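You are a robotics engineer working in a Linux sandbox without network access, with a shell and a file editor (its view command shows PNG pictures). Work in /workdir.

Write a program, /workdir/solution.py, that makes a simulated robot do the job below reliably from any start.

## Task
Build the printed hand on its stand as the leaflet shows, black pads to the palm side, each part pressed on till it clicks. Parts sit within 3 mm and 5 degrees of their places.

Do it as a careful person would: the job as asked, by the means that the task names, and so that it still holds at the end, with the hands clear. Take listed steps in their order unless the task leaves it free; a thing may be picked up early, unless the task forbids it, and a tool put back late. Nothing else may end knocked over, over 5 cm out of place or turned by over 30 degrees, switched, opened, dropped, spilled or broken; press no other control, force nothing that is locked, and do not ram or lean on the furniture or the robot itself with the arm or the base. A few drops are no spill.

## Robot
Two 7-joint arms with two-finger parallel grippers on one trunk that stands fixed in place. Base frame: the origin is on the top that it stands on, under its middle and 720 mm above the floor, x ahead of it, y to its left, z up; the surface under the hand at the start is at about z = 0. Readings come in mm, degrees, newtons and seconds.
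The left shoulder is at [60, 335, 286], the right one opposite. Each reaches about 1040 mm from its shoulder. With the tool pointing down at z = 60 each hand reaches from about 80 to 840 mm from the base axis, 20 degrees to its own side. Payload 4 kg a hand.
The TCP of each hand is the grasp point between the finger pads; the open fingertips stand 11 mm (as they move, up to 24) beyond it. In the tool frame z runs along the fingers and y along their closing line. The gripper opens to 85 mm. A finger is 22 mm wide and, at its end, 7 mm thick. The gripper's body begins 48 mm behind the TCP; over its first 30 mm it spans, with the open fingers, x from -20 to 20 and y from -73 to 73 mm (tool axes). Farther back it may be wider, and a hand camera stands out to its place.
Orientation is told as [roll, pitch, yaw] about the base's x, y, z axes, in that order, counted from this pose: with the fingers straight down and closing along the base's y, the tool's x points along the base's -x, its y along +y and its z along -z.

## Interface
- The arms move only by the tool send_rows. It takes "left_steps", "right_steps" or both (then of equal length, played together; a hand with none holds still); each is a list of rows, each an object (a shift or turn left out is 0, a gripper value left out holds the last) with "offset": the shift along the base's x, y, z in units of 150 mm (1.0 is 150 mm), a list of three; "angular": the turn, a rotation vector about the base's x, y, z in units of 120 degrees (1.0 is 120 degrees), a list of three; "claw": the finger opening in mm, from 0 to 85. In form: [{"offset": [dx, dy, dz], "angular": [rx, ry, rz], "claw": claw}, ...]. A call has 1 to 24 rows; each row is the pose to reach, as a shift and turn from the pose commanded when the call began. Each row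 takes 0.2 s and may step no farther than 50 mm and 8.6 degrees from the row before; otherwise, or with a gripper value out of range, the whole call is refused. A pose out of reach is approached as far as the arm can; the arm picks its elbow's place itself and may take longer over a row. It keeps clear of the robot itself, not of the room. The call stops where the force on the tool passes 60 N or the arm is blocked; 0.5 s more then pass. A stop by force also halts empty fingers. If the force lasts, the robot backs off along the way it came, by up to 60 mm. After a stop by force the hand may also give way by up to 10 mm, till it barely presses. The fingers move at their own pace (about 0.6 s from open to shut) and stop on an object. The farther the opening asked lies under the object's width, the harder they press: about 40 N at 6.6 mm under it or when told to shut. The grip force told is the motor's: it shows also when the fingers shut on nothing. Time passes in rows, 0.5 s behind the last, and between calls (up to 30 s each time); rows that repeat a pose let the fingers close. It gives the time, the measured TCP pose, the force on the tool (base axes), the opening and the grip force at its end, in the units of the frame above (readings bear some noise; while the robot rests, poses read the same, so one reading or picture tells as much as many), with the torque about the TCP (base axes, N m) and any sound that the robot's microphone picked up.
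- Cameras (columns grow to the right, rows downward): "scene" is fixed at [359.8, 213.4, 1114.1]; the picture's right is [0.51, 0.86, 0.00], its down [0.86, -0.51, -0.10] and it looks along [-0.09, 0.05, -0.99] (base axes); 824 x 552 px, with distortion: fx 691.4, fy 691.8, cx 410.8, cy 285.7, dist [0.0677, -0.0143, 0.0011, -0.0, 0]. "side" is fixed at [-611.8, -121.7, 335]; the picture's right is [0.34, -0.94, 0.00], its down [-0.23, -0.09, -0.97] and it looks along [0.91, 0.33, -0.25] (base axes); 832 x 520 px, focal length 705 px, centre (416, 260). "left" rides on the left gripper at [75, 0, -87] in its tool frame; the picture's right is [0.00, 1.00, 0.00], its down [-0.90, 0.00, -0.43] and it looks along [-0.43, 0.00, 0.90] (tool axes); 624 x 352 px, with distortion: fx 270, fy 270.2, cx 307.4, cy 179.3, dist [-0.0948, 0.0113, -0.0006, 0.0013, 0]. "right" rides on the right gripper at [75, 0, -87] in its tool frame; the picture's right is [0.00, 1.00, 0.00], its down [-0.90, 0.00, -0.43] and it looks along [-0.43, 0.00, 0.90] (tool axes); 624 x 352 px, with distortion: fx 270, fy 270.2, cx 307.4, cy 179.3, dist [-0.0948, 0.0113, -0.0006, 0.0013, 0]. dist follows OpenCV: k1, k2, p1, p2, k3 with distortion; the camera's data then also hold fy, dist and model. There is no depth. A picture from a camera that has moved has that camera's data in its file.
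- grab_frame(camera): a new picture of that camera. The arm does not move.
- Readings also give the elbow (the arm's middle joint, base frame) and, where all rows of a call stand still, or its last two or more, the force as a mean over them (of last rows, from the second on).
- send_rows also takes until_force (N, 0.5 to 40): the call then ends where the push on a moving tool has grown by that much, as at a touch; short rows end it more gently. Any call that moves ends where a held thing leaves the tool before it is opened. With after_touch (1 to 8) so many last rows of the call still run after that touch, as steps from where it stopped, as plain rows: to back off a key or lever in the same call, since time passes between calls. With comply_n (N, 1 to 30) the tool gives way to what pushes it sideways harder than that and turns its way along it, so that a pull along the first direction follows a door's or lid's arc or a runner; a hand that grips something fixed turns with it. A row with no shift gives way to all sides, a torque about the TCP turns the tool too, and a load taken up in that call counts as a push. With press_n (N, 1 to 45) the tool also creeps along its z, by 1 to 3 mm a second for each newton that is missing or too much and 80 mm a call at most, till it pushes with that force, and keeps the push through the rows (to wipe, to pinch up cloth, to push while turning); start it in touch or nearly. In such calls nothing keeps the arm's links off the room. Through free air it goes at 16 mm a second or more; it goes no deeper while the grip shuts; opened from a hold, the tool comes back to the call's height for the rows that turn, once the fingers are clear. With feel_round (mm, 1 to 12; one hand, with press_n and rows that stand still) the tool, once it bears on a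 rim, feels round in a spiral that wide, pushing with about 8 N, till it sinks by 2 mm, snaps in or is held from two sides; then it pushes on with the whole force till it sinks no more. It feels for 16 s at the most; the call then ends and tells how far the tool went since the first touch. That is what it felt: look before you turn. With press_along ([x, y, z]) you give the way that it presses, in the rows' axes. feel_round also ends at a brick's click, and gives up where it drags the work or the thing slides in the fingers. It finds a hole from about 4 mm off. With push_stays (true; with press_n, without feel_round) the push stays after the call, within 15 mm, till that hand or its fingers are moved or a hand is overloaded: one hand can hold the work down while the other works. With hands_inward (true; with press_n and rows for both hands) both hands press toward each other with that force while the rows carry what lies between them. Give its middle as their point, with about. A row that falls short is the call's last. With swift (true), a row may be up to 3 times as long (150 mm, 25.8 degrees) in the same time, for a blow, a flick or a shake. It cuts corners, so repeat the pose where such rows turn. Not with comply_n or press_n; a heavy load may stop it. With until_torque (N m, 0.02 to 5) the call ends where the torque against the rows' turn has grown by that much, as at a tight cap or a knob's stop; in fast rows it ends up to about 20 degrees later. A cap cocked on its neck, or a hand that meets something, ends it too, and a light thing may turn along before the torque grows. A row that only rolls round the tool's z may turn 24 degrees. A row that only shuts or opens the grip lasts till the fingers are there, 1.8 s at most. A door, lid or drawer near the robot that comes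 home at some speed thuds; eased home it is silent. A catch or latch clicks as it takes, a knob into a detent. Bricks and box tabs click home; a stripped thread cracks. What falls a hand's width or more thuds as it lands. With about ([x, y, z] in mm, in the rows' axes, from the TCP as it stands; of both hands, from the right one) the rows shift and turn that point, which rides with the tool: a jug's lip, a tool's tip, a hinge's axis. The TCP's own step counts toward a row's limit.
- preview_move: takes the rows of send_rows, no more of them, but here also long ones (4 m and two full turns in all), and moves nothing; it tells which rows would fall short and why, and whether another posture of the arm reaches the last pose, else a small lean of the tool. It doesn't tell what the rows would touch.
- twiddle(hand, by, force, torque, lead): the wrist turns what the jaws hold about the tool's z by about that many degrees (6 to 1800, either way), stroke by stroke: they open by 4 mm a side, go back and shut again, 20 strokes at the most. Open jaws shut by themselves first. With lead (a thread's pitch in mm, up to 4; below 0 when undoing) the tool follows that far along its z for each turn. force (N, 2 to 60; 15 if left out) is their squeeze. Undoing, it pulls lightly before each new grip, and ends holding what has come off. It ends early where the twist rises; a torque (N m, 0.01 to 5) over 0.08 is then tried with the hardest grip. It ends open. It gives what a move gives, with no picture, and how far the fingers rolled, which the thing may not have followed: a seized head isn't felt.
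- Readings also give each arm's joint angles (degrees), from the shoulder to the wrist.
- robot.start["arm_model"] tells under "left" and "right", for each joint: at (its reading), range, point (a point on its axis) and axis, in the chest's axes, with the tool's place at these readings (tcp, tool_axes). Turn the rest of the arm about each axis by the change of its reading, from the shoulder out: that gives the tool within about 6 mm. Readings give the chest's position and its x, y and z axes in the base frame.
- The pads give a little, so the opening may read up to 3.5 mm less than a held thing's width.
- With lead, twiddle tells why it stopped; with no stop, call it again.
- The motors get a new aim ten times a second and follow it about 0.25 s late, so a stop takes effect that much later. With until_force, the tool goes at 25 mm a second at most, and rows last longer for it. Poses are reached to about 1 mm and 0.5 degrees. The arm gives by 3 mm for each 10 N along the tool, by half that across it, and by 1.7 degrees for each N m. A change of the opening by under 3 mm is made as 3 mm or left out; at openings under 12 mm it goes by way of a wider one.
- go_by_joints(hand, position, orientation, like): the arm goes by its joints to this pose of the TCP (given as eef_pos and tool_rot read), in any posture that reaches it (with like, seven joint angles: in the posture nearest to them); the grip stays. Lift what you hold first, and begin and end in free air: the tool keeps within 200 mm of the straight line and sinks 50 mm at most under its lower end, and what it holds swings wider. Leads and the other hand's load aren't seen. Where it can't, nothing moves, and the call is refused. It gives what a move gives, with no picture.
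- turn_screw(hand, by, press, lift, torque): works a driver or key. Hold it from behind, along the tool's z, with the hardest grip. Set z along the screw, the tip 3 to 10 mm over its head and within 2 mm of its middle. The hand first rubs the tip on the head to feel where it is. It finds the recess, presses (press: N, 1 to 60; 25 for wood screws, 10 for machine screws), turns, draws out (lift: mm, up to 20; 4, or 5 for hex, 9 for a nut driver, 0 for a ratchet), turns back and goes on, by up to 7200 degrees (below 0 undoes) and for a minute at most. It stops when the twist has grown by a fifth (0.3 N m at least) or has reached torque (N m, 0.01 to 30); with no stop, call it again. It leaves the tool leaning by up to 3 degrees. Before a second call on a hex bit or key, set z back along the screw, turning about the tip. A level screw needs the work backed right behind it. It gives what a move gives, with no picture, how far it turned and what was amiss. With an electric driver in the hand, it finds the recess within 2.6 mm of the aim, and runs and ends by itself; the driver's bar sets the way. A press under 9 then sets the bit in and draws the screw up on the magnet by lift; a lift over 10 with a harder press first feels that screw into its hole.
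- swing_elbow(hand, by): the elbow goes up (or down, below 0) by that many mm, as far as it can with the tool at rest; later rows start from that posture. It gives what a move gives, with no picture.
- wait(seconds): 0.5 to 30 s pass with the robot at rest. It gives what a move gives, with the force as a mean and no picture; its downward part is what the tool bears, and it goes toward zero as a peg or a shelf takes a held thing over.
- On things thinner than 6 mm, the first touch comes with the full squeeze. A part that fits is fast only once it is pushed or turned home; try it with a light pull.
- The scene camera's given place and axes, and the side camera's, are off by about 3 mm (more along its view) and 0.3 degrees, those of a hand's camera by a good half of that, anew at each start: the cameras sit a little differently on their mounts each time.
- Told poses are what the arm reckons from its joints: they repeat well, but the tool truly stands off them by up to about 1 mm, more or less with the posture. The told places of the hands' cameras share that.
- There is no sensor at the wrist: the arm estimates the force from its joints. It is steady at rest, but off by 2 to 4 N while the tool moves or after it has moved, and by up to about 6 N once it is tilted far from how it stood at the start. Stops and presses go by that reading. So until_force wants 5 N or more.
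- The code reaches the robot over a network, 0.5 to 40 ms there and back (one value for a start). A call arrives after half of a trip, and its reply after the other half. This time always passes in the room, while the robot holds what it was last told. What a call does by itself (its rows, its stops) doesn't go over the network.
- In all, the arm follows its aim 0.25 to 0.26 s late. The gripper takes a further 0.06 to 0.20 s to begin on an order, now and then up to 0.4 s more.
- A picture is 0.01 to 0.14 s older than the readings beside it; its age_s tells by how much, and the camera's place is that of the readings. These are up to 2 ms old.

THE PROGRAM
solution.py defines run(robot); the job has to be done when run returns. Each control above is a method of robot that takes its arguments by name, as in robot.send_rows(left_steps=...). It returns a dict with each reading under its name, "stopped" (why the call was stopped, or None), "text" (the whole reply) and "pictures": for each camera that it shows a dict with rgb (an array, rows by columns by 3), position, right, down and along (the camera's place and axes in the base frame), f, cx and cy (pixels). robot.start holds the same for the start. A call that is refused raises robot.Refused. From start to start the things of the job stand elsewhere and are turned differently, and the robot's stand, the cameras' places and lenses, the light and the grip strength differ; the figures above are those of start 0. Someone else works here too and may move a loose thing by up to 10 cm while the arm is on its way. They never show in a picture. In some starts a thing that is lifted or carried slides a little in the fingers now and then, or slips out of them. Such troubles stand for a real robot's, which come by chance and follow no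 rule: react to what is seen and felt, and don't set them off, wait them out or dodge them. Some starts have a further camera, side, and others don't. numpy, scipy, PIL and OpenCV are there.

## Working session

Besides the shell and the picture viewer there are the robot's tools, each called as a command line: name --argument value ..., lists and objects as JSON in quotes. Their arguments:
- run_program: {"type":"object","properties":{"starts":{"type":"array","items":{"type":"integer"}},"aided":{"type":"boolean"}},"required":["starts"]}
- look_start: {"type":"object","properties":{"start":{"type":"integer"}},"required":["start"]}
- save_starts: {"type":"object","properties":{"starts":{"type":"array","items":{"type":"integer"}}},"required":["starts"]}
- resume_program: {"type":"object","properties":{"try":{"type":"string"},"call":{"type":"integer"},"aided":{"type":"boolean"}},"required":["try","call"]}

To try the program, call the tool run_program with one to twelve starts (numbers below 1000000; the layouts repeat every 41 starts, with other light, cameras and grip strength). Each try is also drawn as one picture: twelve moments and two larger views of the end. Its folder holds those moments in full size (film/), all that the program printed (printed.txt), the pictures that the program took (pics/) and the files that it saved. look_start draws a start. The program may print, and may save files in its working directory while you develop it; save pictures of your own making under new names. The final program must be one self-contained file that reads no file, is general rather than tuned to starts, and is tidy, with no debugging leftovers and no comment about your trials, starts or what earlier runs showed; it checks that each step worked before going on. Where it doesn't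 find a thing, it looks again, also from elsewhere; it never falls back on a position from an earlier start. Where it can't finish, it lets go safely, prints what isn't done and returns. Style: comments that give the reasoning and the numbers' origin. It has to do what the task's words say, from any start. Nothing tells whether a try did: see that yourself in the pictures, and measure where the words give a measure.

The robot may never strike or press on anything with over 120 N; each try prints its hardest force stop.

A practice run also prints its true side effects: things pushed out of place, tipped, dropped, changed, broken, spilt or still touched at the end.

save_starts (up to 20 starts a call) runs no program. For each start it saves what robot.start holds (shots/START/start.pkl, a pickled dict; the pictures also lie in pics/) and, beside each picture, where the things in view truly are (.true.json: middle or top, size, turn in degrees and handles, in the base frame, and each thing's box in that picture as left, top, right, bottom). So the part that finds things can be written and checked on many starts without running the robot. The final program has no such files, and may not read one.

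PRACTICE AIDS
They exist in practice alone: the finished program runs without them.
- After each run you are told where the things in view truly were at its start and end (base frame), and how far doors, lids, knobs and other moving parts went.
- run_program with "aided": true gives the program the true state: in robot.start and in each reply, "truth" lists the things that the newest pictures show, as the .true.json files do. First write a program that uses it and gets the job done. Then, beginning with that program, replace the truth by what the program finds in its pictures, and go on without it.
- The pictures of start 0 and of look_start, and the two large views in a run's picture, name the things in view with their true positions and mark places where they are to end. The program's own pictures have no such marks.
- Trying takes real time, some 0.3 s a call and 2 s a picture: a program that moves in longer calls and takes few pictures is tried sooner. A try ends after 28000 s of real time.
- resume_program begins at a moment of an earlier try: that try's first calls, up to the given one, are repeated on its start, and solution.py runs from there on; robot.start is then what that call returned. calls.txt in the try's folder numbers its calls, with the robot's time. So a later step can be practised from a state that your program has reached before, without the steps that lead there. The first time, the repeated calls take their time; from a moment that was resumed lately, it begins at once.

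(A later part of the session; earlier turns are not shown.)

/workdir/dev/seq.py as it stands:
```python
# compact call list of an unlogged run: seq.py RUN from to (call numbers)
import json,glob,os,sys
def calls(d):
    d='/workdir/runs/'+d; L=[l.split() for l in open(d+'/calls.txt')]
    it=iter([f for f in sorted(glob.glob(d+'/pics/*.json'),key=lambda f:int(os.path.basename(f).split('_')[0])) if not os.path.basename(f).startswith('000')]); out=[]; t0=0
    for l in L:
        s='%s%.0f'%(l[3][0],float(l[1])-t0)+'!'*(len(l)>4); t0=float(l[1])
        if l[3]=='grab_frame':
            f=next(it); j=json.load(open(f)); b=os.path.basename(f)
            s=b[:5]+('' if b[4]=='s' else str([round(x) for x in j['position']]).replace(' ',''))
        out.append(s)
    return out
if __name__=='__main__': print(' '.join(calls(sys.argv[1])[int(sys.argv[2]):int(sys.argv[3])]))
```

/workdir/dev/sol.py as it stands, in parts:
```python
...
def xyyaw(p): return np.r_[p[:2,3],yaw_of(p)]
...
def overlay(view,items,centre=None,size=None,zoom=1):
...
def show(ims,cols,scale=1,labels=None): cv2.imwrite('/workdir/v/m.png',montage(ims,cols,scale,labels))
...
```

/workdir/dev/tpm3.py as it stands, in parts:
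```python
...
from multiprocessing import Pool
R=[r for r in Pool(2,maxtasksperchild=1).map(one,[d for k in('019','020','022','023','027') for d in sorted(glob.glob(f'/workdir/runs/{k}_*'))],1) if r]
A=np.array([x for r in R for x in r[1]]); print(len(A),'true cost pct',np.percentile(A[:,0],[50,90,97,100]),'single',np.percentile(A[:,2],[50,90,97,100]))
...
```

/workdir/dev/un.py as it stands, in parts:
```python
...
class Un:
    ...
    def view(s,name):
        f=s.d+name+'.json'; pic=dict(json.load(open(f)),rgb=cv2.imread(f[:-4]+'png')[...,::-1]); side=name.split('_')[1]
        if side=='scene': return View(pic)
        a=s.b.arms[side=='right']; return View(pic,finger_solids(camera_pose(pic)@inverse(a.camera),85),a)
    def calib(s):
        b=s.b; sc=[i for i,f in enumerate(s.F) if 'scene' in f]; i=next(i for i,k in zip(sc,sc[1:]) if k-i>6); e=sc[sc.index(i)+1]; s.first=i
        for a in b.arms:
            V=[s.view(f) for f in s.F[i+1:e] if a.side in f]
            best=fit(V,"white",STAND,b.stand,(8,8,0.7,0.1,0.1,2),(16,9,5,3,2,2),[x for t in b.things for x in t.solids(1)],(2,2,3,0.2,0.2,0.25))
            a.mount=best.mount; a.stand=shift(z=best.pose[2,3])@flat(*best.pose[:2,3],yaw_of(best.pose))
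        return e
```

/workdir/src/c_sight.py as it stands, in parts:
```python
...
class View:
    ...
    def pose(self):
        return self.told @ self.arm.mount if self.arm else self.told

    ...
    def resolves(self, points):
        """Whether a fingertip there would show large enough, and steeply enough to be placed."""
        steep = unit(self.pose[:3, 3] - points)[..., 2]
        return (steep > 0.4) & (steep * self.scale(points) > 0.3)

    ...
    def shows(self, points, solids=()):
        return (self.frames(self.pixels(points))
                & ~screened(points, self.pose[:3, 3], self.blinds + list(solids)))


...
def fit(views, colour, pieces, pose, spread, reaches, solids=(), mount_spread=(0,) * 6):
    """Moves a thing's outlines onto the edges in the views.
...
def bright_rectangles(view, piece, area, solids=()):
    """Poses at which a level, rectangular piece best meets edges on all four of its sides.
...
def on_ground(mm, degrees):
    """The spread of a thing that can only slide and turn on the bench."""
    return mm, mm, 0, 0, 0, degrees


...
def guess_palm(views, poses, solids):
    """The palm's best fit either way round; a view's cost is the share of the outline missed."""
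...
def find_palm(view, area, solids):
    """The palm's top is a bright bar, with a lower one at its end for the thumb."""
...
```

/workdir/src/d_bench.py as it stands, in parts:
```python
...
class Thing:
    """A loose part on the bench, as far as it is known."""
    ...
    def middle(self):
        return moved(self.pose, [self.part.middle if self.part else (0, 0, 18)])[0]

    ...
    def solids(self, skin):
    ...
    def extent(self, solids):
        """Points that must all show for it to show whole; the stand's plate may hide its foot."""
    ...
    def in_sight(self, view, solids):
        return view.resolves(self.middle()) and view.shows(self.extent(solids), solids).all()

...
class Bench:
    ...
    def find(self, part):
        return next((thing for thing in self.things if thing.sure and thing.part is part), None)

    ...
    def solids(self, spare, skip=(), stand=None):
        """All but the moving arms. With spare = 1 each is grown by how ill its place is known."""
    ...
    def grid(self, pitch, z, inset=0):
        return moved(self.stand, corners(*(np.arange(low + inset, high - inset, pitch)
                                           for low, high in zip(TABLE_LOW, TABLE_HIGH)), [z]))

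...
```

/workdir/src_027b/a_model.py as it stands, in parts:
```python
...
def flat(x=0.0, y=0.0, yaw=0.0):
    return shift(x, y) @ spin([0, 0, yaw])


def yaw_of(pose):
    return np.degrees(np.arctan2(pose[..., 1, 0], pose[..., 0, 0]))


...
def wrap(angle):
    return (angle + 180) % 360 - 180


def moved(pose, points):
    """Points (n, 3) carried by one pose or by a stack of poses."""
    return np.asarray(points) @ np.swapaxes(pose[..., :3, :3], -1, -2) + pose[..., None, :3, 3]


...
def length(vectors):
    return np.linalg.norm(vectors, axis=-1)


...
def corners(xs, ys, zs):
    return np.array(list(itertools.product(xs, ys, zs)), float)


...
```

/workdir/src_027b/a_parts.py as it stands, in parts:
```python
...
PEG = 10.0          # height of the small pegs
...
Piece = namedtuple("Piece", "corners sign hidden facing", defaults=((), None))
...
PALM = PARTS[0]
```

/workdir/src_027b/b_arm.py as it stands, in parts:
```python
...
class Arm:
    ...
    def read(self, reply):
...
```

```bash
cd /workdir && cp solution.py dev/solution_028.py && cp -r src src_028 && ls runs/028_start20506/pics | grep png | tr '\n' ' ' | sed 's/.png//g'
```

```text
000_left 000_right 000_scene 000_side 001_scene 002_left 003_right 006_scene 007_left 008_right 013_scene 017_left 020_left 023_left 026_left 029_left 036_right 039_right 042_right 045_right 047_right 048_scene 051_right 053_right 056_right 060_right 062_right 065_right 069_right 071_right 072_scene 075_right 078_right 084_left 086_left 089_left 093_right 096_right 097_scene 098_scene 100_right 102_right 104_right 108_right 110_right 116_left 118_left 121_left 122_scene 124_left 126_left 130_right 133_left 134_scene 135_scene 137_left 139_left 141_left 143_left 146_left 149_left 151_left 153_left 154_scene 159_right 162_right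 164_right 167_left 171_right 172_scene 173_scene 175_right 177_right 180_right 186_left 188_left 190_left 192_left 195_left 196_scene 198_left 202_right 204_right 207_right 208_scene 209_scene 211_right 213_right 216_right 221_left 223_left 225_left 228_left 232_right 233_scene 235_right 237_right 240_left 241_scene 
```

View /workdir/runs/028_start20506/film.png

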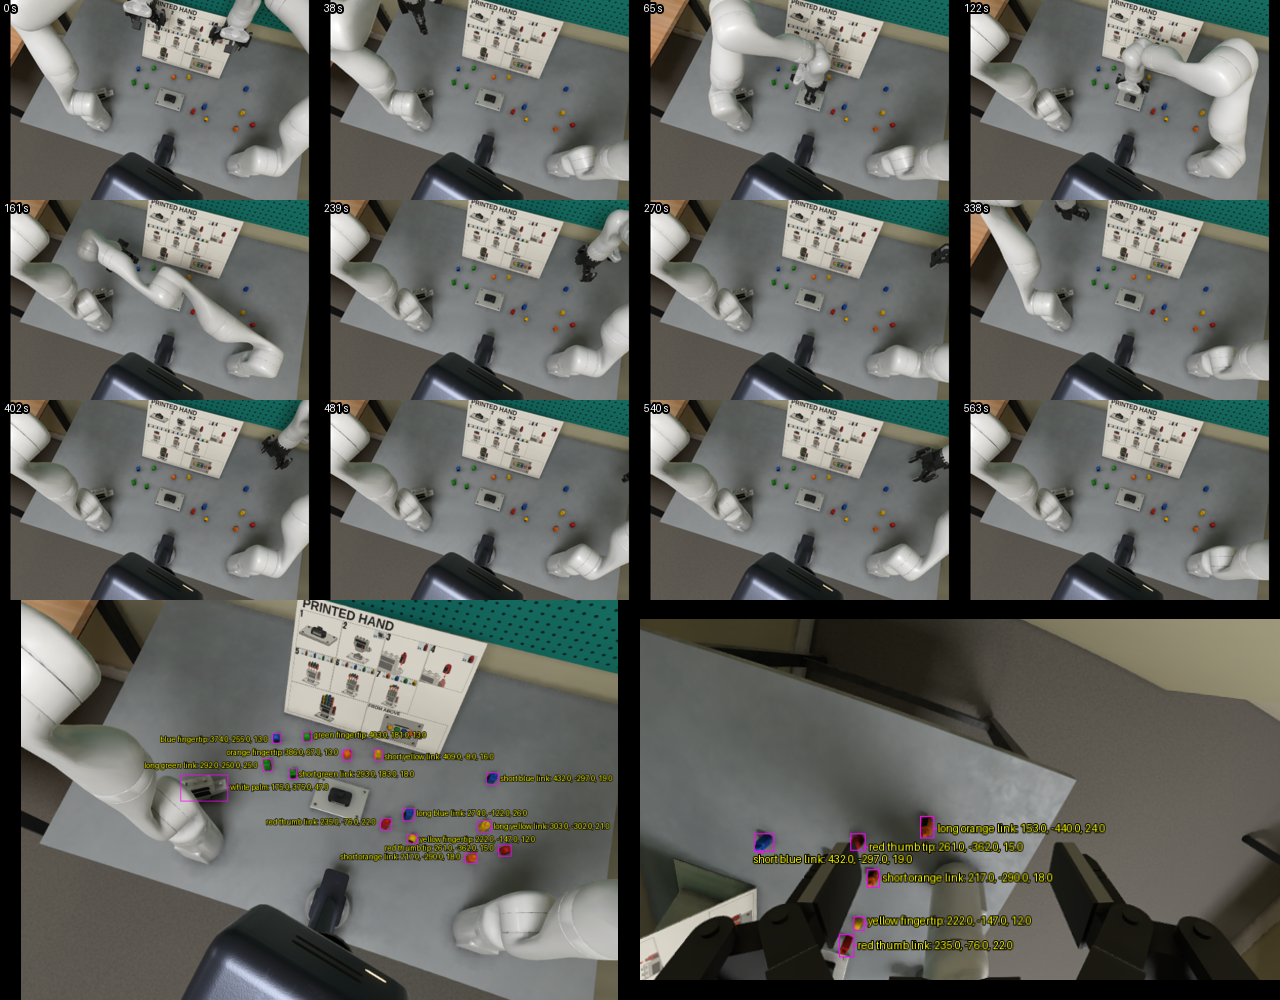

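```bash
cd /workdir/dev && export OMP_NUM_THREADS=1 OPENBLAS_NUM_THREADS=1 && cat > t06.py <<'E'
from un import *
u=Un(sys.argv[1]); e=u.calib(); b=u.b; t=b.find(PALM); S=b.solids(0,[t]); print(xyyaw(t.pose))
ims=[];L=[]
for f in u.F:
    v=u.view(f); ex=t.extent(S); sh=v.shows(ex,S)
    if sh.sum()<2: continue
    if 'scene' in f and len(ims)>6: continue
    p=find_palm(v,b.grid(100,0,40),S)
    G=guess_palm([v],[t.pose],S)
    R=list(bright_rectangles(v,PALM.pieces[0],b.grid(100,0,40),S))
    print(f,sh.sum(),v.resolves(t.middle()),'dist',round(length(v.pose[:3,3]-t.middle())),None if p is None else xyyaw(p),[round(g.cost,2) for g in G],len(R),min([length((r-t.pose)[:2,3]) for r in R],default=None))
    ims.append(overlay(v,[(PALM.pieces,G[0].pose,(0,0,255))],t.middle(),120,2)); L.append(f)
show(ims[:20],5,1,L[:20])
E
python t06.py 028_start20506; sed -n 1,135p ../src/c_sight.py
```

```text
[167.42 387.13 -58.  ]
001_scene 2 True dist 1138 None [np.float64(0.31), np.float64(0.49)] 0 None
006_scene 2 True dist 1138 None [np.float64(0.27), np.float64(0.49)] 0 None
013_scene 2 True dist 1138 None [np.float64(0.27), np.float64(0.43)] 0 None
017_left 4 True dist 479 None [np.float64(0.39), np.float64(0.48)] 0 None
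048_scene 2 True dist 1138 None [np.float64(0.26), np.float64(0.43)] 0 None
062_right 3 True dist 364 None [np.float64(0.33), np.float64(0.71)] 0 None
072_scene 2 True dist 1138 None [np.float64(0.29), np.float64(0.46)] 1 965.4476414231282
075_right 6 False dist 335 None [np.float64(0.32), np.float64(0.46)] 0 None
078_right 5 True dist 288 None [np.float64(0.26), np.float64(0.6)] 0 None
084_left 6 True dist 429 None [np.float64(0.54), np.float64(0.62)] 0 None
108_right 3 True dist 397 None [np.float64(0.44), np.float64(0.62)] 1 325.3284885549123
110_right 3 True dist 283 None [np.float64(0.17), np.float64(0.61)] 0 None
116_left 6 True dist 423 None [np.float64(0.56), np.float64(0.62)] 0 None
124_left 5 True dist 274 None [np.float64(0.35), np.float64(0.6)] 1 162.0451912442494
133_left 6 True dist 232 None [np.float64(0.19), np.float64(0.48)] 0 None
137_left 2 True dist 342 None [np.float64(0.39), np.float64(0.71)] 2 56.359677095545
139_left 3 True dist 316 None [np.float64(0.4), np.float64(0.69)] 0 None
167_left 6 True dist 322 None [np.float64(0.16), np.float64(0.5)] 0 None
180_right 6 True dist 414 None [np.float64(0.36), np.float64(0.62)] 0 None
188_left 6 False dist 404 None [np.float64(0.3), np.float64(0.4)] 3 20.083414177685007
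190_left 6 True dist 290 None [np.float64(0.31), np.float64(0.57)] 0 None
192_left 4 True dist 317 None [np.float64(0.26), np.float64(0.6)] 0 None
195_left 2 True dist 396 None [np.float64(0.38), np.float64(0.65)] 0 None
221_left 6 True dist 387 None [np.float64(0.17), np.float64(0.53)] 0 None
232_right 6 False dist 936 None [np.float64(0.71), np.float64(0.71)] 0 None
237_right 5 False dist 960 None [np.float64(0.41), np.float64(0.47)] 3 230.56559897220464
# ---------------------------------------------------------------------- sight

# Each colour's hue once the bench is balanced to grey, and how far off it may be seen.
HUES = {"red": (3, 14), "orange": (22, 13), "yellow": (44, 15), "green": (116, 32),
        "blue": (221, 28)}


class View:
    """A picture, its camera, and the moving things (blinds) that stood in its way."""

    def __init__(self, picture, blinds=(), arm=None):
        self.blinds, self.arm = list(blinds), arm
        self.told = camera_pose(picture)
        self.focal = np.array([picture["f"], picture.get("fy", picture["f"])], float)
        self.centre = np.array([picture["cx"], picture["cy"]], float)
        self.dist = np.array(picture.get("dist", np.zeros(5)), float)
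        rgb = np.asarray(picture["rgb"], np.float32)
        some = rgb[::4, ::4].reshape(-1, 3) + 1
        some = some[some.mean(1) >= np.percentile(some.mean(1), 35)]
        # Most of any picture is grey bench or white robot, which tells the colour cast.
        self.rgb = cv2.GaussianBlur(rgb / np.median(some / some.mean(1)[:, None], 0), (0, 0), 0.7)
        self.size = np.array(rgb.shape[1::-1])
        self.channels = {}

    @property
    def pose(self):
        return self.told @ self.arm.mount if self.arm else self.told

    @property
    def exact(self):
        """Whether it is from a hand camera that has been calibrated."""
        return self.arm is not None and self.arm.stand is not None

    def channel(self, colour):
        """How much of that colour each pixel has. It mixes linearly, so blur moves no edge."""
        if colour not in self.channels:
            if colour in HUES:
                hue, saturation, value = cv2.split(cv2.cvtColor(self.rgb, cv2.COLOR_RGB2HSV))
                near = np.clip((HUES[colour][1] - np.abs(wrap(hue - HUES[colour][0]))) / 6, 0, 1)
                self.channels[colour] = saturation * value * near
            else:
                self.channels[colour] = self.rgb.mean(2)
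        return self.channels[colour]

    def pixels(self, points, pose=None):
        """Where points in the base frame show, for the camera as it stood or at `pose`."""
        seen = moved(inverse(self.pose if pose is None else pose), points)
        x, y = np.moveaxis(seen[..., :2] / np.maximum(seen[..., 2:], 1), -1, 0)
        k1, k2, p1, p2, k3 = self.dist
        r = np.minimum(x * x + y * y, 2.6)      # the lens model only holds inside the picture
        gain = 1 + r * (k1 + r * (k2 + r * k3)) + np.clip(2 * (p1 * y + p2 * x), -0.1, 0.1)
        return np.stack([x * gain + p2 * r, y * gain + p1 * r], -1) * self.focal + self.centre

    def on_level(self, pixel, z):
        """The point at that height that shows at the pixel."""
        plain = ((np.array(pixel, float) - self.centre) / self.focal)[None, None]
        way = self.pose[:3, :3] @ np.r_[cv2.undistortPoints(plain, np.eye(3), self.dist).ravel(), 1]
        return self.pose[:3, 3] + way * (z - self.pose[2, 3]) / min(way[2], -1e-3)

    def scale(self, points):
        """Pixels to the mm there."""
        return self.focal[0] / np.maximum((points - self.pose[:3, 3]) @ self.pose[:3, 2], 1)

    def resolves(self, points):
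        """Whether a fingertip there would show large enough, and steeply enough to be placed."""
        steep = unit(self.pose[:3, 3] - points)[..., 2]
        return (steep > 0.4) & (steep * self.scale(points) > 0.3)

    def frames(self, pixels, border=3):
        return ((pixels > border) & (pixels < self.size - 1 - border)).all(-1)

    def shows(self, points, solids=()):
        return (self.frames(self.pixels(points))
                & ~screened(points, self.pose[:3, 3], self.blinds + list(solids)))


def sample(image, pixels):
    return map_coordinates(image, np.moveaxis(pixels[..., ::-1], -1, 0), order=1, mode="nearest")


def hull(pixels):
    """The indices of a convex outline, closed, and the outward normals of its sides."""
    loop = cv2.convexHull(pixels.astype(np.float32), returnPoints=False).ravel()
    loop = np.r_[loop, loop[0]]
    return loop, unit(np.diff(pixels[loop], axis=0))[:, ::-1] * (1, -1)


def faces(piece, pose, eye):
    towards = moved(inverse(pose), [eye])[0] - piece.corners.mean(0)
    return piece.facing is None or unit(towards) @ piece.facing > 0.2


def rim(view, camera, pieces, pose):
    """Points along a thing's outlines in a view, the outward normals there, and the signs."""
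    points, normals, signs = [np.zeros((0, 3))], [np.zeros((0, 2))], [np.zeros(0)]
    for piece in pieces:
        if not faces(piece, pose, camera[:3, 3]):
            continue
        pixels = view.pixels(moved(pose, piece.corners), camera)
        loop, outward = hull(pixels)
        run = np.r_[0, np.cumsum(length(np.diff(pixels[loop], axis=0)))]
        at = np.arange(1, run[-1], max(2, run[-1] / 160))
        along = np.transpose([np.interp(at, run, axis) for axis in piece.corners[loop].T])
        spots = view.pixels(moved(pose, along), camera)
        keep = np.ones(len(at), bool)
        for other in piece.hidden:
            if faces(other, pose, camera[:3, 3]):
                cover = view.pixels(moved(pose, other.corners), camera)
                edge, out = hull(cover)
                keep &= ((spots[:, None] - cover[edge[1:]]) * out).sum(2).max(1) > 2
        points.append(along[keep])
        normals.append(outward[np.searchsorted(run, at[keep]) - 1])
        signs.append(np.full(keep.sum(), piece.sign))
    return np.vstack(points), np.vstack(normals), np.concatenate(signs)


def edges(image, pixels, normals, signs, reach):
    """How far along each normal the picture has its edge, and whether it has one at all."""
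    steps = np.arange(-np.ceil(reach) - 1.5, np.ceil(reach) + 1.6, 0.5)
    profile = sample(image, pixels[:, None] + steps[:, None] * normals[:, None])
    drop = profile[:, :-4] + profile[:, 1:-3] - profile[:, 3:-1] - profile[:, 4:]
    drop = drop * signs[:, None] / 3
    before, here, after = drop[:, :-2], drop[:, 1:-1], drop[:, 2:]
    steps = steps[3:-3]
    peaks = here * (here >= before) * (here > after) * np.exp(-(steps / reach) ** 2)
    best = np.arange(len(pixels)), peaks.argmax(1)
    bend = np.minimum(before[best] - 2 * here[best] + after[best], -1e-6)
    offsets = steps[best[1]] + np.clip(0.25 * (before[best] - after[best]) / bend, -0.25, 0.25)
    return offsets, peaks[best] > 1.1       # grey levels a pixel; the grain gives under one


def nudge(change):
    return shift(*change[:3]) @ spin(change[3:6])
```

View /workdir/v/m.png

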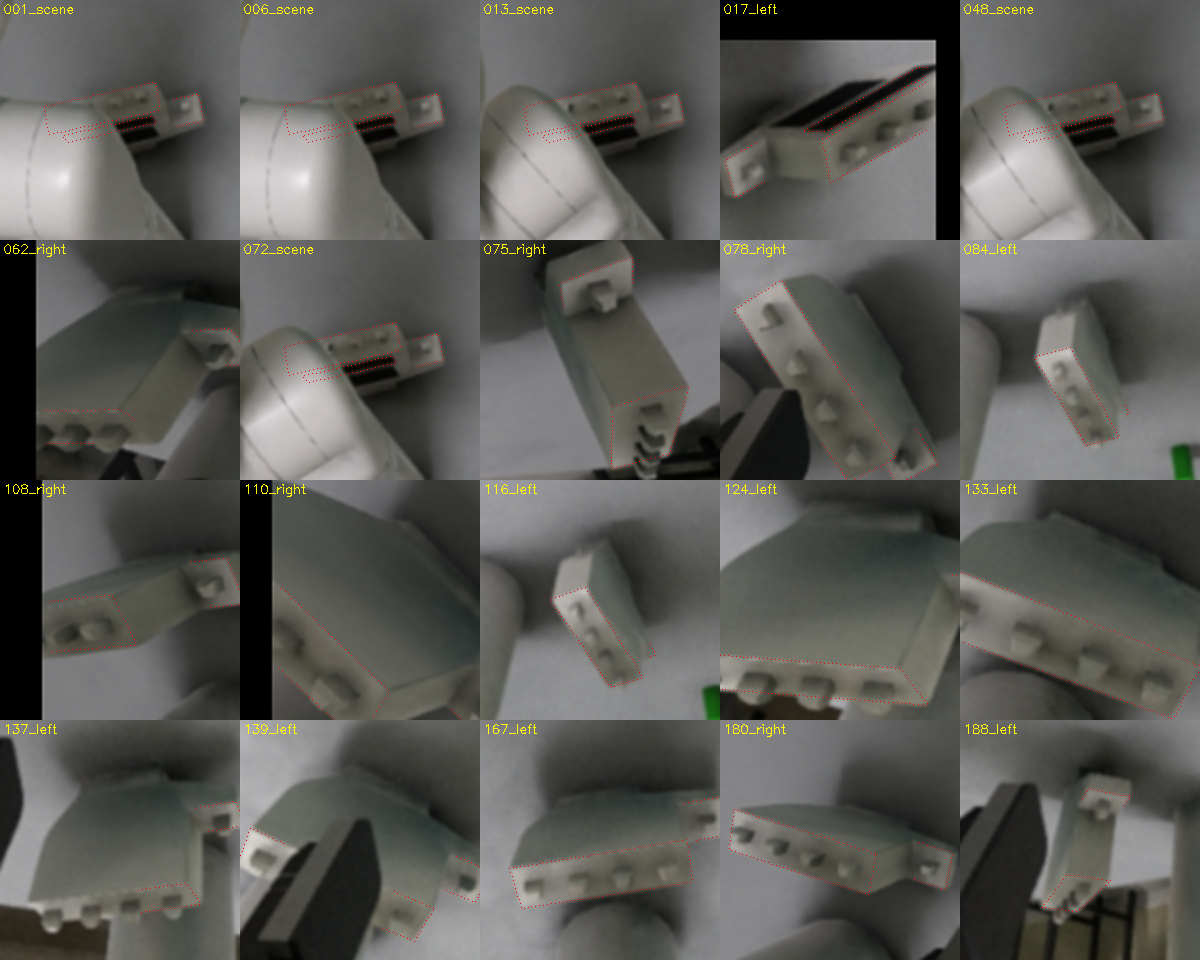

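```bash
cd /workdir && sed -n 135,335p src/c_sight.py; grep -n "class Palm" -A48 src/a_parts.py; grep -n "^STAND" -B3 -A8 src/*.py; grep -n "^Piece" -B3 -A3 src/*.py
```

```text
Fit = namedtuple("Fit", "pose mount missed")    # missed: the share of the outline without an edge


def fit(views, colour, pieces, pose, spread, reaches, solids=(), mount_spread=(0,) * 6):
    """Moves a thing's outlines onto the edges in the views.

    The spreads tell how far the thing (along and about its axes, set level) and the camera on
    its mount may well be off; each round looks for edges within the next of `reaches` pixels.
    """
    spread = np.r_[spread, mount_spread].astype(float)
    change, steps = np.zeros(12), np.eye(12)[spread > 0] * 0.01
    level = shift(*pose[:3, 3]) @ flat(yaw=yaw_of(pose))
    attitude = inverse(level) @ pose

    def placed(change):
        return level @ nudge((change * spread)[:6]) @ attitude, nudge((change * spread)[6:])

    for reach in reaches:
        matches, looked = [], 0
        thing, mount = placed(change)
        for view in views:
            points, normals, signs = rim(view, view.pose @ mount, pieces, thing)
            pixels = view.pixels(moved(thing, points), view.pose @ mount)
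            offsets, found = edges(view.channel(colour), pixels, normals, signs, reach)
            shown = view.shows(moved(thing, points), solids)
            looked, keep = looked + shown.sum(), shown & found
            matches.append((view, points[keep], normals[keep],
                            (pixels + offsets[:, None] * normals)[keep]))

        def gaps(change):
            thing, mount = placed(change)
            return np.concatenate(
                [((view.pixels(moved(thing, points), view.pose @ mount) - edge) * normals).sum(1)
                 for view, points, normals, edge in matches])

        gap, step = gaps(change), np.zeros(len(steps))
        slopes = np.transpose([(gaps(change + little) - gap) * 100 for little in steps])
        for _ in range(4):
            # Wrong edges get little weight. Neighbouring points err together, so each one
            # counts as good to a whole pixel only.
            weighted = slopes.T / (1 + ((gap + slopes @ step) / (0.35 * reach)) ** 2)
            step = -np.linalg.solve(weighted @ slopes + np.eye(len(steps)),
                                    weighted @ gap + change[spread > 0])
        change[spread > 0] += step
    # Ten more points count as missed, so that a mere glimpse proves nothing.
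    return Fit(*placed(change), 1 - (np.abs(gap + slopes @ step) < 1.3).sum() / (looked + 10))


def bright_rectangles(view, piece, area, solids=()):
    """Poses at which a level, rectangular piece best meets edges on all four of its sides.

    `area` holds the corners of the ground to search. Places before or behind the solids are
    left out. The yaw is found modulo 180.
    """
    grain, (half_x, half_y, z) = 2.5, piece.corners.max(0)
    x, y = np.meshgrid(*(np.arange(a, b, grain) for a, b in zip(area.min(0)[:2], area.max(0)[:2])))
    level = np.dstack([x, y, np.full_like(x, z)])
    image = sample(view.channel("white"), view.pixels(level))      # as seen from straight above
    image = cv2.GaussianBlur(np.log(image + 15), (0, 0), 0.8)
    eye, few = view.pose[:3, 3], level[::6, ::6]
    beyond = eye + (few - eye) * eye[2] / (eye[2] - z)
    shown = view.shows(beyond.reshape(-1, 3), solids).reshape(few.shape[:2]).astype(np.uint8)
    slopes, yaws = np.dstack(np.gradient(image)[::-1]), np.arange(-180, 0, 5)
    patch = np.dstack(np.meshgrid(*[np.arange(-33, 34) * grain] * 2))
    scores = np.zeros((len(yaws),) + x.shape, np.float32)
    for score, yaw in zip(scores, yaws):
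        axes = flat(yaw=yaw)[:2, :2].T.astype(np.float32)
        for (out, along), half, span in ((axes, half_x, half_y), (axes[::-1], half_y, half_x)):
            sides = np.exp(-((np.abs(patch @ out) - half) / 2) ** 2)
            sides *= np.abs(patch @ along) < span - 2
            sides *= np.sign(patch @ out) / sides.sum()
            # Any step of 10 % in brightness counts fully, so a few harsh edges don't win.
            score -= cv2.filter2D(np.tanh(slopes @ out / 0.02), -1, sides)
    best = scores.max(0) / 2 * cv2.resize(shown, x.shape[::-1], interpolation=cv2.INTER_NEAREST)
    # Three sides of four, as at the end of any bright bar, would score 0.75.
    peaks = np.argwhere((best == cv2.dilate(best, np.ones((13, 13)))) & (best > 0.8))
    return [flat(x[j, i], y[j, i], yaws[scores[:, j, i].argmax()])
            for j, i in peaks[np.argsort(-best[tuple(peaks.T)])][:3]]


def on_ground(mm, degrees):
    """The spread of a thing that can only slide and turn on the bench."""
    return mm, mm, 0, 0, 0, degrees


def find_stand(view):
    """The stand is a black block on a pale plate, somewhere before the robot."""
    for pose in bright_rectangles(view, STAND[0], corners((0, 780), (-720, 720), [0])):
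        best = fit([view], "white", STAND, pose, on_ground(6, 4), (5, 3, 2))
        block, *plate = sample(view.channel("white"), view.pixels(
            moved(best.pose, [(0, 0, SEAT_HEIGHT), (-52, 0, 6), (52, 0, 6)])))
        if block < 0.5 * min(plate):
            return best.pose
    return None


def find_leaflet(views, stand):
    """The leaflet is a white board behind the stand: brighter inside its rim than outside."""
    tries = stand @ np.array([flat(*place) for place in itertools.product(
        range(-220, 221, 11), range(160, 361, 9), range(-27, 28, 3))])
    border = np.array([side for k in np.linspace(-0.9, 0.9, 9)
                       for side in ((k, -1, 0), (k, 1, 0), (-1, k, 0), (1, k, 0))])
    rims = [moved(tries @ BOARD, border * BOARD_HALF + mm * np.trunc(border)) for mm in (-7, 7)]
    scores = 0
    for view in views:
        inner, outer = map(view.pixels, rims)
        image = np.log(view.channel("white") + 15)
        step = np.clip(sample(image, inner) - sample(image, outer) - 0.08, -0.1, 0.2)
        scores = scores + (step * view.frames(inner) * view.frames(outer)).sum(1)
    pieces = [Piece(moved(BOARD, SQUARE * BOARD_HALF), 1)]
    return fit(views, "white", pieces, tries[scores.argmax()], (15, 15, 0, 0, 0, 4), (8, 5, 4),
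               trunk_solids(0)).pose


# A patch of one colour: its convex outline, middle and area, and a cut-out (1 on it, 0 off it).
Blob = namedtuple("Blob", "view outline pixel area origin share", defaults=[None] * 5)


def middle_of(pixels):
    sums = cv2.moments(cv2.convexHull(pixels.astype(np.float32)))
    return np.array([sums["m10"], sums["m01"]]) / max(sums["m00"], 1)


def blobs(view, colour):
    amount = view.channel(colour)
    # The parts' saturation is 0.6 to 0.95; that of floor and walls stays under 0.4.
    mask = (amount > 9) & (amount > 0.42 * view.rgb.max(2))
    count, labels, stats, _ = cv2.connectedComponentsWithStats(mask.astype(np.uint8))
    # Measured against the colour close by, a shaded face counts as fully as a lit one.
    share = np.clip(amount / (0.7 * np.maximum(cv2.dilate(amount, np.ones((7, 7))), 16)), 0, 1)
    for label in range(1, count):
        left, top, width, height, area = stats[label]
        x, y = max(left - 30, 0), max(top - 30, 0)
        window = np.s_[y:top + height + 30, x:left + width + 30]
        own = (labels[window] == label).astype(np.uint8)
        # A part's side can lie in deep shadow, but its top is always lit.
        if area >= 25 and (amount[window] * own).max() > 22:
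            outline = (cv2.convexHull(cv2.findNonZero(own)) + (x, y)).astype(np.float32)
            yield Blob(view, outline, middle_of(outline), area, np.array([x, y]),
                       share[window] * cv2.dilate(own, np.ones((7, 7))))


def covers(blob, point):
    """Whether the point shows on the blob, give or take what the camera's place is off by."""
    inside = cv2.pointPolygonTest(blob.outline, blob.view.pixels([point])[0].tolist(), True)
    return inside / blob.view.scale(point) > (-2 if blob.view.exact else -9)


def misfit(blob, pieces, pose):
    """By what share of its area a blob differs from how a part would look at that pose."""
    drawn = np.zeros(np.array(blob.share.shape) * 2, np.uint8)
    pieces = [piece for piece in pieces if faces(piece, pose, blob.view.pose[:3, 3])]
    outlines = [blob.view.pixels(moved(pose, piece.corners)) for piece in pieces]
    # Each view is off by up to 2 mm with the arm's posture; that much of a shift is free.
    free = 2 * blob.view.scale(pose[:3, 3])
    origin = blob.origin - np.clip(blob.pixel - middle_of(np.vstack(outlines)), -free, free)
    for piece, pixels in zip(pieces, outlines):
        fine = np.round(np.clip((pixels - origin) * 2 + 0.5, -999, 999) * 16).astype(np.int32)
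        cv2.fillConvexPoly(drawn, cv2.convexHull(fine), 255 * (piece.sign > 0), shift=4)
    drawn = cv2.GaussianBlur(cv2.resize(drawn, blob.share.shape[::-1]), (0, 0), 1.4)
    share = np.minimum(drawn / np.float32(0.75 * 255), 1)
    # The 200 pixels added make a small, far blob count for less.
    return ((share - blob.share) ** 2).sum() / (blob.area + 200)


def outside(column, piece, pose):
    """The piece, cut off at an arm's column: the peg of a fallen link can hide in its foot."""
    out = (moved(pose, piece.corners) - column.pose[:3, 3]) * (1, 1, 0)
    push = unit(out) * np.maximum(column.skin - length(out), 0)[:, None]
    return piece._replace(corners=piece.corners + push @ pose[:3, :3])


Guess = namedtuple("Guess", "cost part pose costs")     # the cost is the mean of the views' costs


def guess_part(parts, seen, bench, lying=False):
    """Which of the parts, all of one colour, the blobs may show, and how: the best guess first."""
    def spot(z):
        return np.mean([blob.view.on_level(blob.pixel, z) for blob in seen], 0)

    def judged(part, pieces, pose):
        pieces = [outside(column, piece, pose) for piece in pieces]
        costs = np.array([misfit(blob, pieces, pose) for blob in seen])
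        return Guess(costs.mean(), part, pose, costs)

    column = min(bench.arms, key=lambda arm: length(arm.base - spot(0))).pillar(0)[0]
    rough, guesses = [], []
    for part, quarter in itertools.product(parts, range(4 if lying else 1)):
        z = HALF if lying else part.middle[2]
        middle = spot(z + ground_at(bench.stand, spot(z + PLATE[2] / 2)))
        poses = [shift(*middle) @ flat(yaw=90 * quarter + yaw) @ spin([90 * lying, 0, 0])
                 @ shift(*-part.middle) for yaw in range(0, 90, 15)]
        bare = [piece for piece in part.pieces if piece.sign > 0]
        rough.append(min((judged(part, bare, pose) for pose in poses), key=BY_COST))
    for _, part, pose, _ in sorted(rough, key=BY_COST)[:2 + lying]:
        # It may also lie on a rounded corner, which is 1.7 mm farther out than a side.
        for turn in range(0, 360, 45 if lying else 90):
            start = shift(z=1.7 * (turn % 90 > 0)) @ pose @ flat(yaw=turn)
            best = fit([blob.view for blob in seen], part.colour, part.pieces, start,
                       on_ground(3, 10), (5, 3, 2), [column] * lying)
90:class Palm(Part):
91-    """The palm: a slab on a narrow wrist, with a ledge for the thumb."""
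92-    TOP, LEDGE = 84.0, 40.0
93-    width, socket, hover = 26, 15, 42
94-    play = (1.5, 0.4, 2, 0.4, 2, 1)
95-
96-    def __init__(self):
97-        super().__init__("palm", "white", 2, self.TOP + PEG, True, None, (0, 0, SEAT_HEIGHT))
98-
99-    def outline(self):
100-        """Its upward faces are brighter than what is round them; its upper pad is black."""
101-        body = Piece(corners((-47, 48), (-14, 14), (self.LEDGE - 1, self.TOP)), 1)
102-        return [Piece(corners((-47, 47), (-13, 13), [self.TOP]), 1),
103-                Piece(corners((47, 75), (-13, 13), [self.LEDGE]), 1, [body]),
104-                Piece(corners((-38, 38), [-13.5], (60, 77)), -1, facing=(0, -1, 0))]
105-
106-    def ways_to_grip(self):
107-        """Pressing on wants a grip over the socket; the others only serve to fetch it."""
108-        ways = [(0, 0), (0, 15), (0, -15), (25, 0), (-25, 0)]
109-        ways += [(33 * side, lean * side) for side in (1, -1) for lean in (20, 40, 60)]
110-        return [Grip(grip_at(x, self.TOP - 13, 0, lean) @ flat(yaw=yaw), self.width, x == 0)
111-                for x, lean in ways for yaw in (0, 180)]
112-
113-    def solids(self, pose, skin):
114-        return [box(pose, (-47, -13, 0), (47, 13, self.TOP), skin),
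115-                box(pose, (47, -13, 20), (75, 13, self.LEDGE), skin),
116-                box(pose, (-41, -4, self.TOP), (41, 4, self.height), skin),
117-                box(pose, (58, -4, self.LEDGE), (69, 4, self.LEDGE + PEG), skin)]
118-
119-    def balls(self):
120-        return np.array([(x, 0, z, 18) for z, xs in ((14, (-14, 14)), (42, (-32, 0, 32)),
121-                                                     (36, [60]), (72, (-34, 0, 34))) for x in xs])
122-
123-
124-def parts_of_the_hand():
125-    """All parts by the leaflet's steps (step 1 is the stand); within a step, the lowest first."""
126-    palm = Palm()
127-    thumb = Part("thumb link", "red", 3, 44, True, palm, (63.7, 0, Palm.LEDGE))
128-    parts = [palm, thumb, Part("thumb tip", "red", 4, 29, False, thumb, (0, 0, thumb.top))]
129-    # Per finger: its peg along the palm; the heights of long link, short link and tip.
130-    for colour, x, heights in (("orange", 35.25, (48, 35, 25)), ("blue", 11.75, (52, 38, 26)),
131-                               ("green", -11.75, (49, 36, 25)), ("yellow", -35.25, (41, 31, 23))):
132-        under, peg = palm, (x, 0, Palm.TOP)
133-        names = f"long {colour} link", f"short {colour} link", f"{colour} fingertip"
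134-        for step, name, height in zip((5, 6, 7), names, heights):
135-            parts.append(Part(name, colour, step, height, step < 7, under, peg))
136-            under, peg = parts[-1], (0, 0, parts[-1].top)
137-    return sorted(parts, key=lambda part: (part.step, part.seat[2, 3] + part.height))
138-
src/a_parts.py-28-# The plate's rounded rim shows 2 mm under its top. Its sides can shine like that top, so its
src/a_parts.py-29-# near edges are left out.
src/a_parts.py-30-LABEL = Piece(corners((-20, 20), [-17.5], (11, 22)), 1, facing=(0, -1, 0.2))
src/a_parts.py:31:STAND = [Piece(SQUARE * (PLATE - (0, 0, 2)), 1, [Piece(SQUARE * (PLATE - (2, 2, 8)), 1)]),
src/a_parts.py-32-         Piece(np.vstack([rounded(28, 17, 8, 6), rounded(28, 17, 8, SEAT_HEIGHT)]), -1, [LABEL])]
src/a_parts.py-33-
src/a_parts.py-34-
src/a_parts.py-35-class Part:
src/a_parts.py-36-    """A link or a fingertip."""
src/a_parts.py-37-    width = 2 * HALF    # between the fingers
src/a_parts.py-38-    socket = PEG        # how far it sinks onto its peg
src/a_parts.py-39-    hover = 65          # carried this far over its seat, it clears the tallest link
src/a_parts.py-9-
src/a_parts.py-10-# A convex piece of a thing's picture. Its rim is brighter inside (sign 1) or darker (-1), and
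src/a_parts.py-11-# doesn't show within the pieces in `hidden`. A flat one only shows from the side it is `facing`.
src/a_parts.py:12:Piece = namedtuple("Piece", "corners sign hidden facing", defaults=((), None))
src/a_parts.py-13-# A grip's tool pose is told in the part's frame. A direct one also serves to press the part on.
src/a_parts.py-14-Grip = namedtuple("Grip", "tool width direct")
src/a_parts.py-15-
```

```bash
cd /workdir/dev && export OMP_NUM_THREADS=1 OPENBLAS_NUM_THREADS=1 && sed -n 1,60p ../src/a_parts.py && cat > t06b.py <<'E'
from un import *
u=Un('028_start20506'); e=u.calib(); b=u.b; t=b.find(PALM); S=b.solids(0,[t])
ims=[];L=[]
def prism(xz): return np.array([(x,y,z) for x,z in xz for y in(-13,13)],float)
body=Piece(prism([(-47,84),(47,84),(47,40),(-47,40),(-28,10),(28,10)]),-1)
pegs=[Piece(corners((x-3.5,x+3.5),(-3.5,3.5),(84,84+PEG)),-1) for x in(-35.25,-11.75,11.75,35.25)]
for f in ['124_left','133_left','137_left','167_left','190_left','062_right']:
    v=u.view(f); G=guess_palm([v],[t.pose],S); v.rgb=v.rgb*1.7
    ims.append(overlay(v,[(PALM.pieces,G[0].pose,(0,0,255)),([body]+pegs,G[0].pose,(0,255,255))],t.middle(),200,2)); L.append(f)
show(ims,3,1,L)
E
python t06b.py
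```

```text
# ---------------------------------------------------------------------- parts
# A part's frame lies in the mouth of its socket: z up, x to the thumb's side,
# the black pad towards -y. Sizes were measured in close pictures.

PEG = 10.0          # height of the small pegs
HALF = 9.5          # half the width of a link or fingertip
PAD_MIDDLE = 13.0   # the grip's middle, beyond the TCP: 11 mm short of the fingers' ends
LEANS = 0, 15, -15, 30, -30, 45, -45, 58, -58       # of the hand, about its closing line

# A convex piece of a thing's picture. Its rim is brighter inside (sign 1) or darker (-1), and
# doesn't show within the pieces in `hidden`. A flat one only shows from the side it is `facing`.
Piece = namedtuple("Piece", "corners sign hidden facing", defaults=((), None))
# A grip's tool pose is told in the part's frame. A direct one also serves to press the part on.
Grip = namedtuple("Grip", "tool width direct")


def rounded(half_x, half_y, radius, z):
    """A level rectangle with rounded corners."""
    return np.vstack([corners(np.array([-1, 1]) * (half_x - radius * (1 - np.cos(angle))),
                              np.array([-1, 1]) * (half_y - radius * (1 - np.sin(angle))), [z])
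                      for angle in np.linspace(0, np.pi / 2, 5)])


def grip_at(x, z, yaw, lean):
    return shift(x, 0, z) @ spin([0, 0, yaw]) @ spin([0, lean, 0]) @ DOWN @ shift(z=-PAD_MIDDLE)


# The plate's rounded rim shows 2 mm under its top. Its sides can shine like that top, so its
# near edges are left out.
LABEL = Piece(corners((-20, 20), [-17.5], (11, 22)), 1, facing=(0, -1, 0.2))
STAND = [Piece(SQUARE * (PLATE - (0, 0, 2)), 1, [Piece(SQUARE * (PLATE - (2, 2, 8)), 1)]),
         Piece(np.vstack([rounded(28, 17, 8, 6), rounded(28, 17, 8, SEAT_HEIGHT)]), -1, [LABEL])]


class Part:
    """A link or a fingertip."""
    width = 2 * HALF    # between the fingers
    socket = PEG        # how far it sinks onto its peg
    hover = 65          # carried this far over its seat, it clears the tallest link
    play = (0.4, 0.3, 2, 0.3, 0.5, 0.5)     # in the jaws, along and about its own axes

    def __init__(self, name, colour, step, height, pegged, under, peg):
        self.name, self.colour, self.step = name, colour, step
        self.under = under              # the part whose peg it goes onto
        self.seat = shift(*peg) @ (under.seat if under else np.eye(4))      # in the stand's frame
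        self.height, self.pegged = height, pegged
        self.top = height - PEG if pegged else height
        self.middle = np.array([0, 0, self.top / 2 + 3 * pegged])
        self.pieces = self.outline()
        self.grips = self.ways_to_grip()

    def outline(self):
        """Its coloured body and peg, then the pad and the two steel pins that have no colour."""
        circle = 3.2 * np.exp(1j * np.radians(range(0, 360, 45)))
        pad = corners((-5.6, 5.6), (-9.3, -10), (4, self.top - (4 if self.pegged else 8.5)))
        marks = [Piece(pad, -1, facing=(0, -1, 0))]
        marks += [Piece(np.c_[np.full(8, side * HALF), circle.real, 5 + circle.imag], -1,
                        facing=(side, 0, 0)) for side in (1, -1)]
        foot = rounded(HALF, HALF, 5.5, 0)
        if not self.pegged:
```

View /workdir/v/m.png

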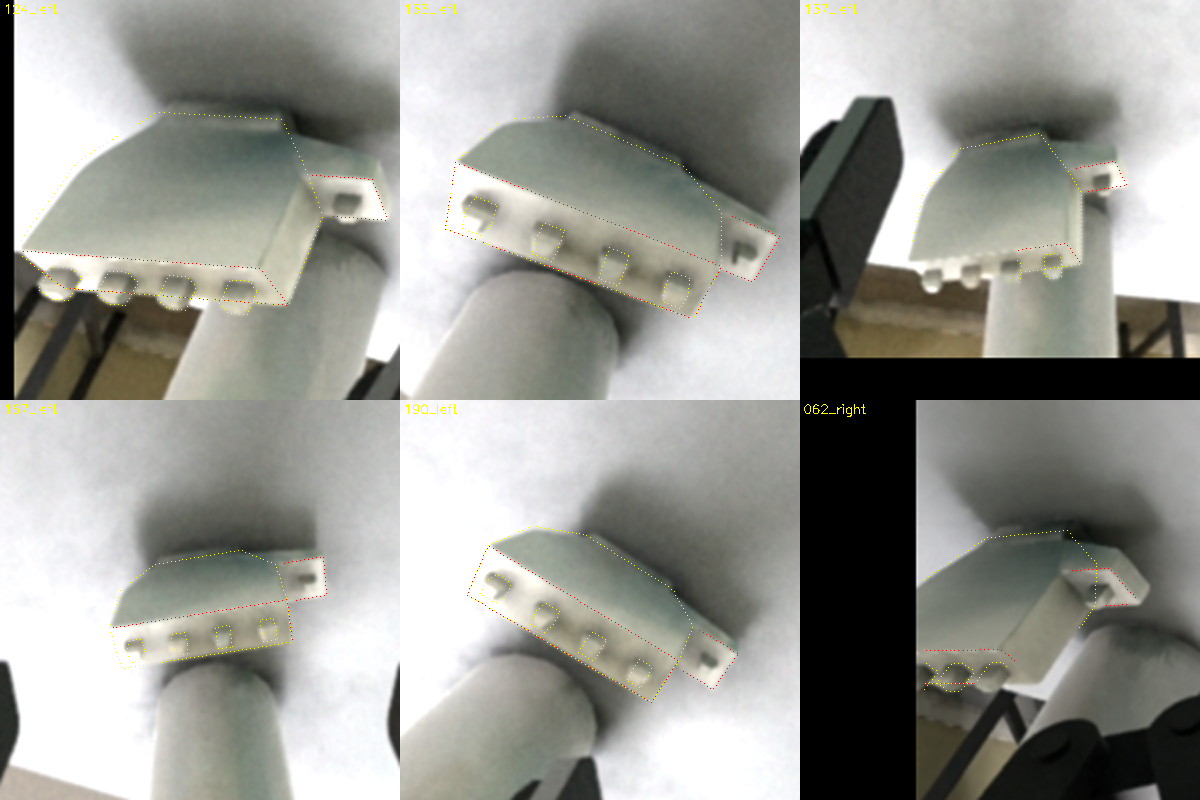

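```bash
cd /workdir/dev && export OMP_NUM_THREADS=1 OPENBLAS_NUM_THREADS=1 && cat > tpd.py <<'E'
"""palm detector statistics: candidates at a low threshold, with their fit costs"""
from un import *
import seq,inspect
src=open('/workdir/src/c_sight.py').read()
a=src.index('def bright_rectangles'); z=src.index('def on_ground')
s=src[a:z].replace('best > 0.8','best > 0.4').replace('[:3]','[:6]').replace('flat(x[j, i], y[j, i], yaws[scores[:, j, i].argmax()])','(best[j,i],flat(x[j, i], y[j, i], yaws[scores[:, j, i].argmax()]))').replace('bright_rectangles','cands').replace('view.pose[:6, 3]','view.pose[:3, 3]')
exec(s)
def peg(x,z): return Piece(corners((x-3.5,x+3.5),(-3.5,3.5),(z,z+PEG)),-1,[Piece(corners((x-3,x+3),(-3,3),[z+PEG]),1)])
PEGS=[peg(x,84) for x in(-35.25,-11.75,11.75,35.25)]+[peg(63.7,40)]
def one(d):
    run=d.split('/')[-1]
    if '12318' in run: return []
    u=Un(run); e=u.calib(); b=u.b; C=seq.calls(run); out=[]; t=b.find(PALM)
    k=next((i for i,c in enumerate(C) if i>45 and c[0]=='s' and '_' not in c),len(C)); last=max(int(c[:3]) for c in C[:k] if '_' in c)
    S=b.solids(0,[t]); n=0
    for i,f in enumerate(u.F[u.first:]):
        if int(f[:3])>=last: continue
        v=u.view(f); sight=t.in_sight(v,S); n+=sight
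        if not (sight and (n<6 or '20506' in run)) and i%9: continue
        c=[]
        for sc,p in cands(v,PALM.pieces[0],b.grid(100,0,40),S):
            g=guess_palm([v],[p],S)[0]
            pg=fit([v],'white',PEGS,g.pose,on_ground(1,1),(2,),S).missed
            top=lambda P:moved(P,[(0,0,84)])[0]
            c.append((sc,g.cost,pg,length(top(g.pose)-top(t.pose)),abs(wrap(2*(yaw_of(g.pose)-yaw_of(t.pose))))/2,v.resolves(top(g.pose)),Thing('white',g.pose,PALM).in_sight(v,S),*xyyaw(g.pose)))
        out.append((run,f,sight,np.reshape(c,(-1,10))))
    return out
if __name__=='__main__':
    from multiprocessing import Pool
    R=sum(Pool(2,maxtasksperchild=1).map(one,[d for k in('019','020','022','023','027','028') for d in sorted(glob.glob(f'/workdir/runs/{k}_*'))],1),[])
    pickle.dump(R,open('/tmp/tpd.pkl','wb'))
E
time python tpd.py; cat > tpd2.py <<'E'
import pickle,numpy as np
np.set_printoptions(suppress=True,precision=2,linewidth=190)
R=pickle.load(open('/tmp/tpd.pkl','rb')); print(len(R),sum(r[2] for r in R))
def ev(name,ok,key=lambda c:-c[0]):
    tp=fp=h=0
    for run,f,sight,C in R:
        C=sorted([c for c in C if ok(c)],key=key)
        if C:
            good=C[0][3]<20 and C[0][4]<12; tp+=good and sight; fp+=not good; h+=good and '20506' in run
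    print(name,'tp',tp,'fp',fp,'hard',h)
ev('old',lambda c:c[0]>.8 and c[1]<.25)
ev('any true',lambda c:c[3]<20 and c[4]<12)
for th in(.4,.5,.6,.7):
    for co in(.25,.32,.4): ev(f'{th} {co}',lambda c:c[0]>th and c[1]<co)
for co in(.3,.35,.4,.45,.5): ev(f'mix {co}',lambda c:.7*c[1]+.3*c[2]<co)
for r in R:
    if '20506' in r[0] and r[2]: print(r[1],r[3][r[3][:,3]<20][:,:3])
E
python tpd2.py
```

```text
433 286
old tp 187 fp 1 hard 0
any true tp 239 fp 0 hard 0
0.4 0.25 tp 202 fp 1 hard 0
0.4 0.32 tp 218 fp 10 hard 0
0.4 0.4 tp 226 fp 21 hard 0
0.5 0.25 tp 202 fp 1 hard 0
0.5 0.32 tp 218 fp 10 hard 0
0.5 0.4 tp 226 fp 21 hard 0
0.6 0.25 tp 202 fp 1 hard 0
0.6 0.32 tp 218 fp 10 hard 0
0.6 0.4 tp 226 fp 21 hard 0
0.7 0.25 tp 200 fp 1 hard 0
0.7 0.32 tp 214 fp 10 hard 0
0.7 0.4 tp 221 fp 20 hard 0
mix 0.3 tp 152 fp 0 hard 0
mix 0.35 tp 163 fp 0 hard 0
mix 0.4 tp 200 fp 1 hard 0
mix 0.45 tp 219 fp 4 hard 0
mix 0.5 tp 226 fp 9 hard 0
084_left []
116_left []
133_left []
167_left [[0.67 0.7  0.82]]
180_right []
190_left [[0.68 0.72 0.78]]
221_left []
real	6m27.545s
user	11m55.199s
sys	0m11.978s
```

```bash
cd /workdir/dev && export OMP_NUM_THREADS=1 OPENBLAS_NUM_THREADS=1 && grep -n "def pillar" -A8 ../src/b_arm.py && cat > t06c.py <<'E'
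from un import *
src=open('/workdir/src/c_sight.py').read()
a=src.index('def bright_rectangles'); z=src.index('    best = scores.max(0)')
exec(src[a:z].replace('bright_rectangles','raw')+'    return x,y,image,scores/2,cv2.resize(shown, x.shape[::-1], interpolation=cv2.INTER_NEAREST),yaws\n')
u=Un('028_start20506'); e=u.calib(); b=u.b; t=b.find(PALM); S=b.solids(0,[t])
ims=[];L=[]
for f in ['084_left','133_left','167_left','180_right','190_left','221_left','048_scene','078_right']:
    v=u.view(f); x,y,im,sc,sh,yaws=raw(v,PALM.pieces[0],b.grid(100,0,40),S)
    j,i=np.unravel_index(np.argmin((x-t.pose[0,3])**2+(y-t.pose[1,3])**2),x.shape)
    print(f,sc[:,j-2:j+3,i-2:i+3].max(),sh[j,i])
    w=np.s_[j-30:j+30,i-30:i+30]; g=np.clip((np.exp(im[w])-15)*1.7,0,255)
    ims.append(cv2.resize(np.dstack([g,g,g*(.8+.2*sh[w])]).astype(np.uint8),None,fx=5,fy=5,interpolation=cv2.INTER_CUBIC)); L.append(f)
show(ims,4,1,L)
E
python t06c.py
```

```text
122:    def pillar(self, skin):
123-        """The fixed column, its connector box behind, and the shoulder on top.
124-
125-        The robot itself keeps a hand 12 mm off the column's middle, but only 3 mm off its foot.
126-        """
127-        return [rod(self.base, self.base + (0, 0, 250), 47 + 0.6 * skin),
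128-                rod(self.base + (0, 0, 56), self.base + (0, 0, 155), 47 + 2 * skin),
129-                box(shift(*self.base), (-68, -35, 0), (0, 35, 108), skin),
130-                rod(self.base + (0, 0, 265), self.base + (0, 0, 286), 68 + skin)]
084_left 0.31272727 1
133_left 0.5662403 1
167_left 0.5643636 1
180_right 0.41026416 1
190_left 0.6522614 1
221_left 0.5538856 0
048_scene 0.6869776 0
078_right 0.66658396 0
```

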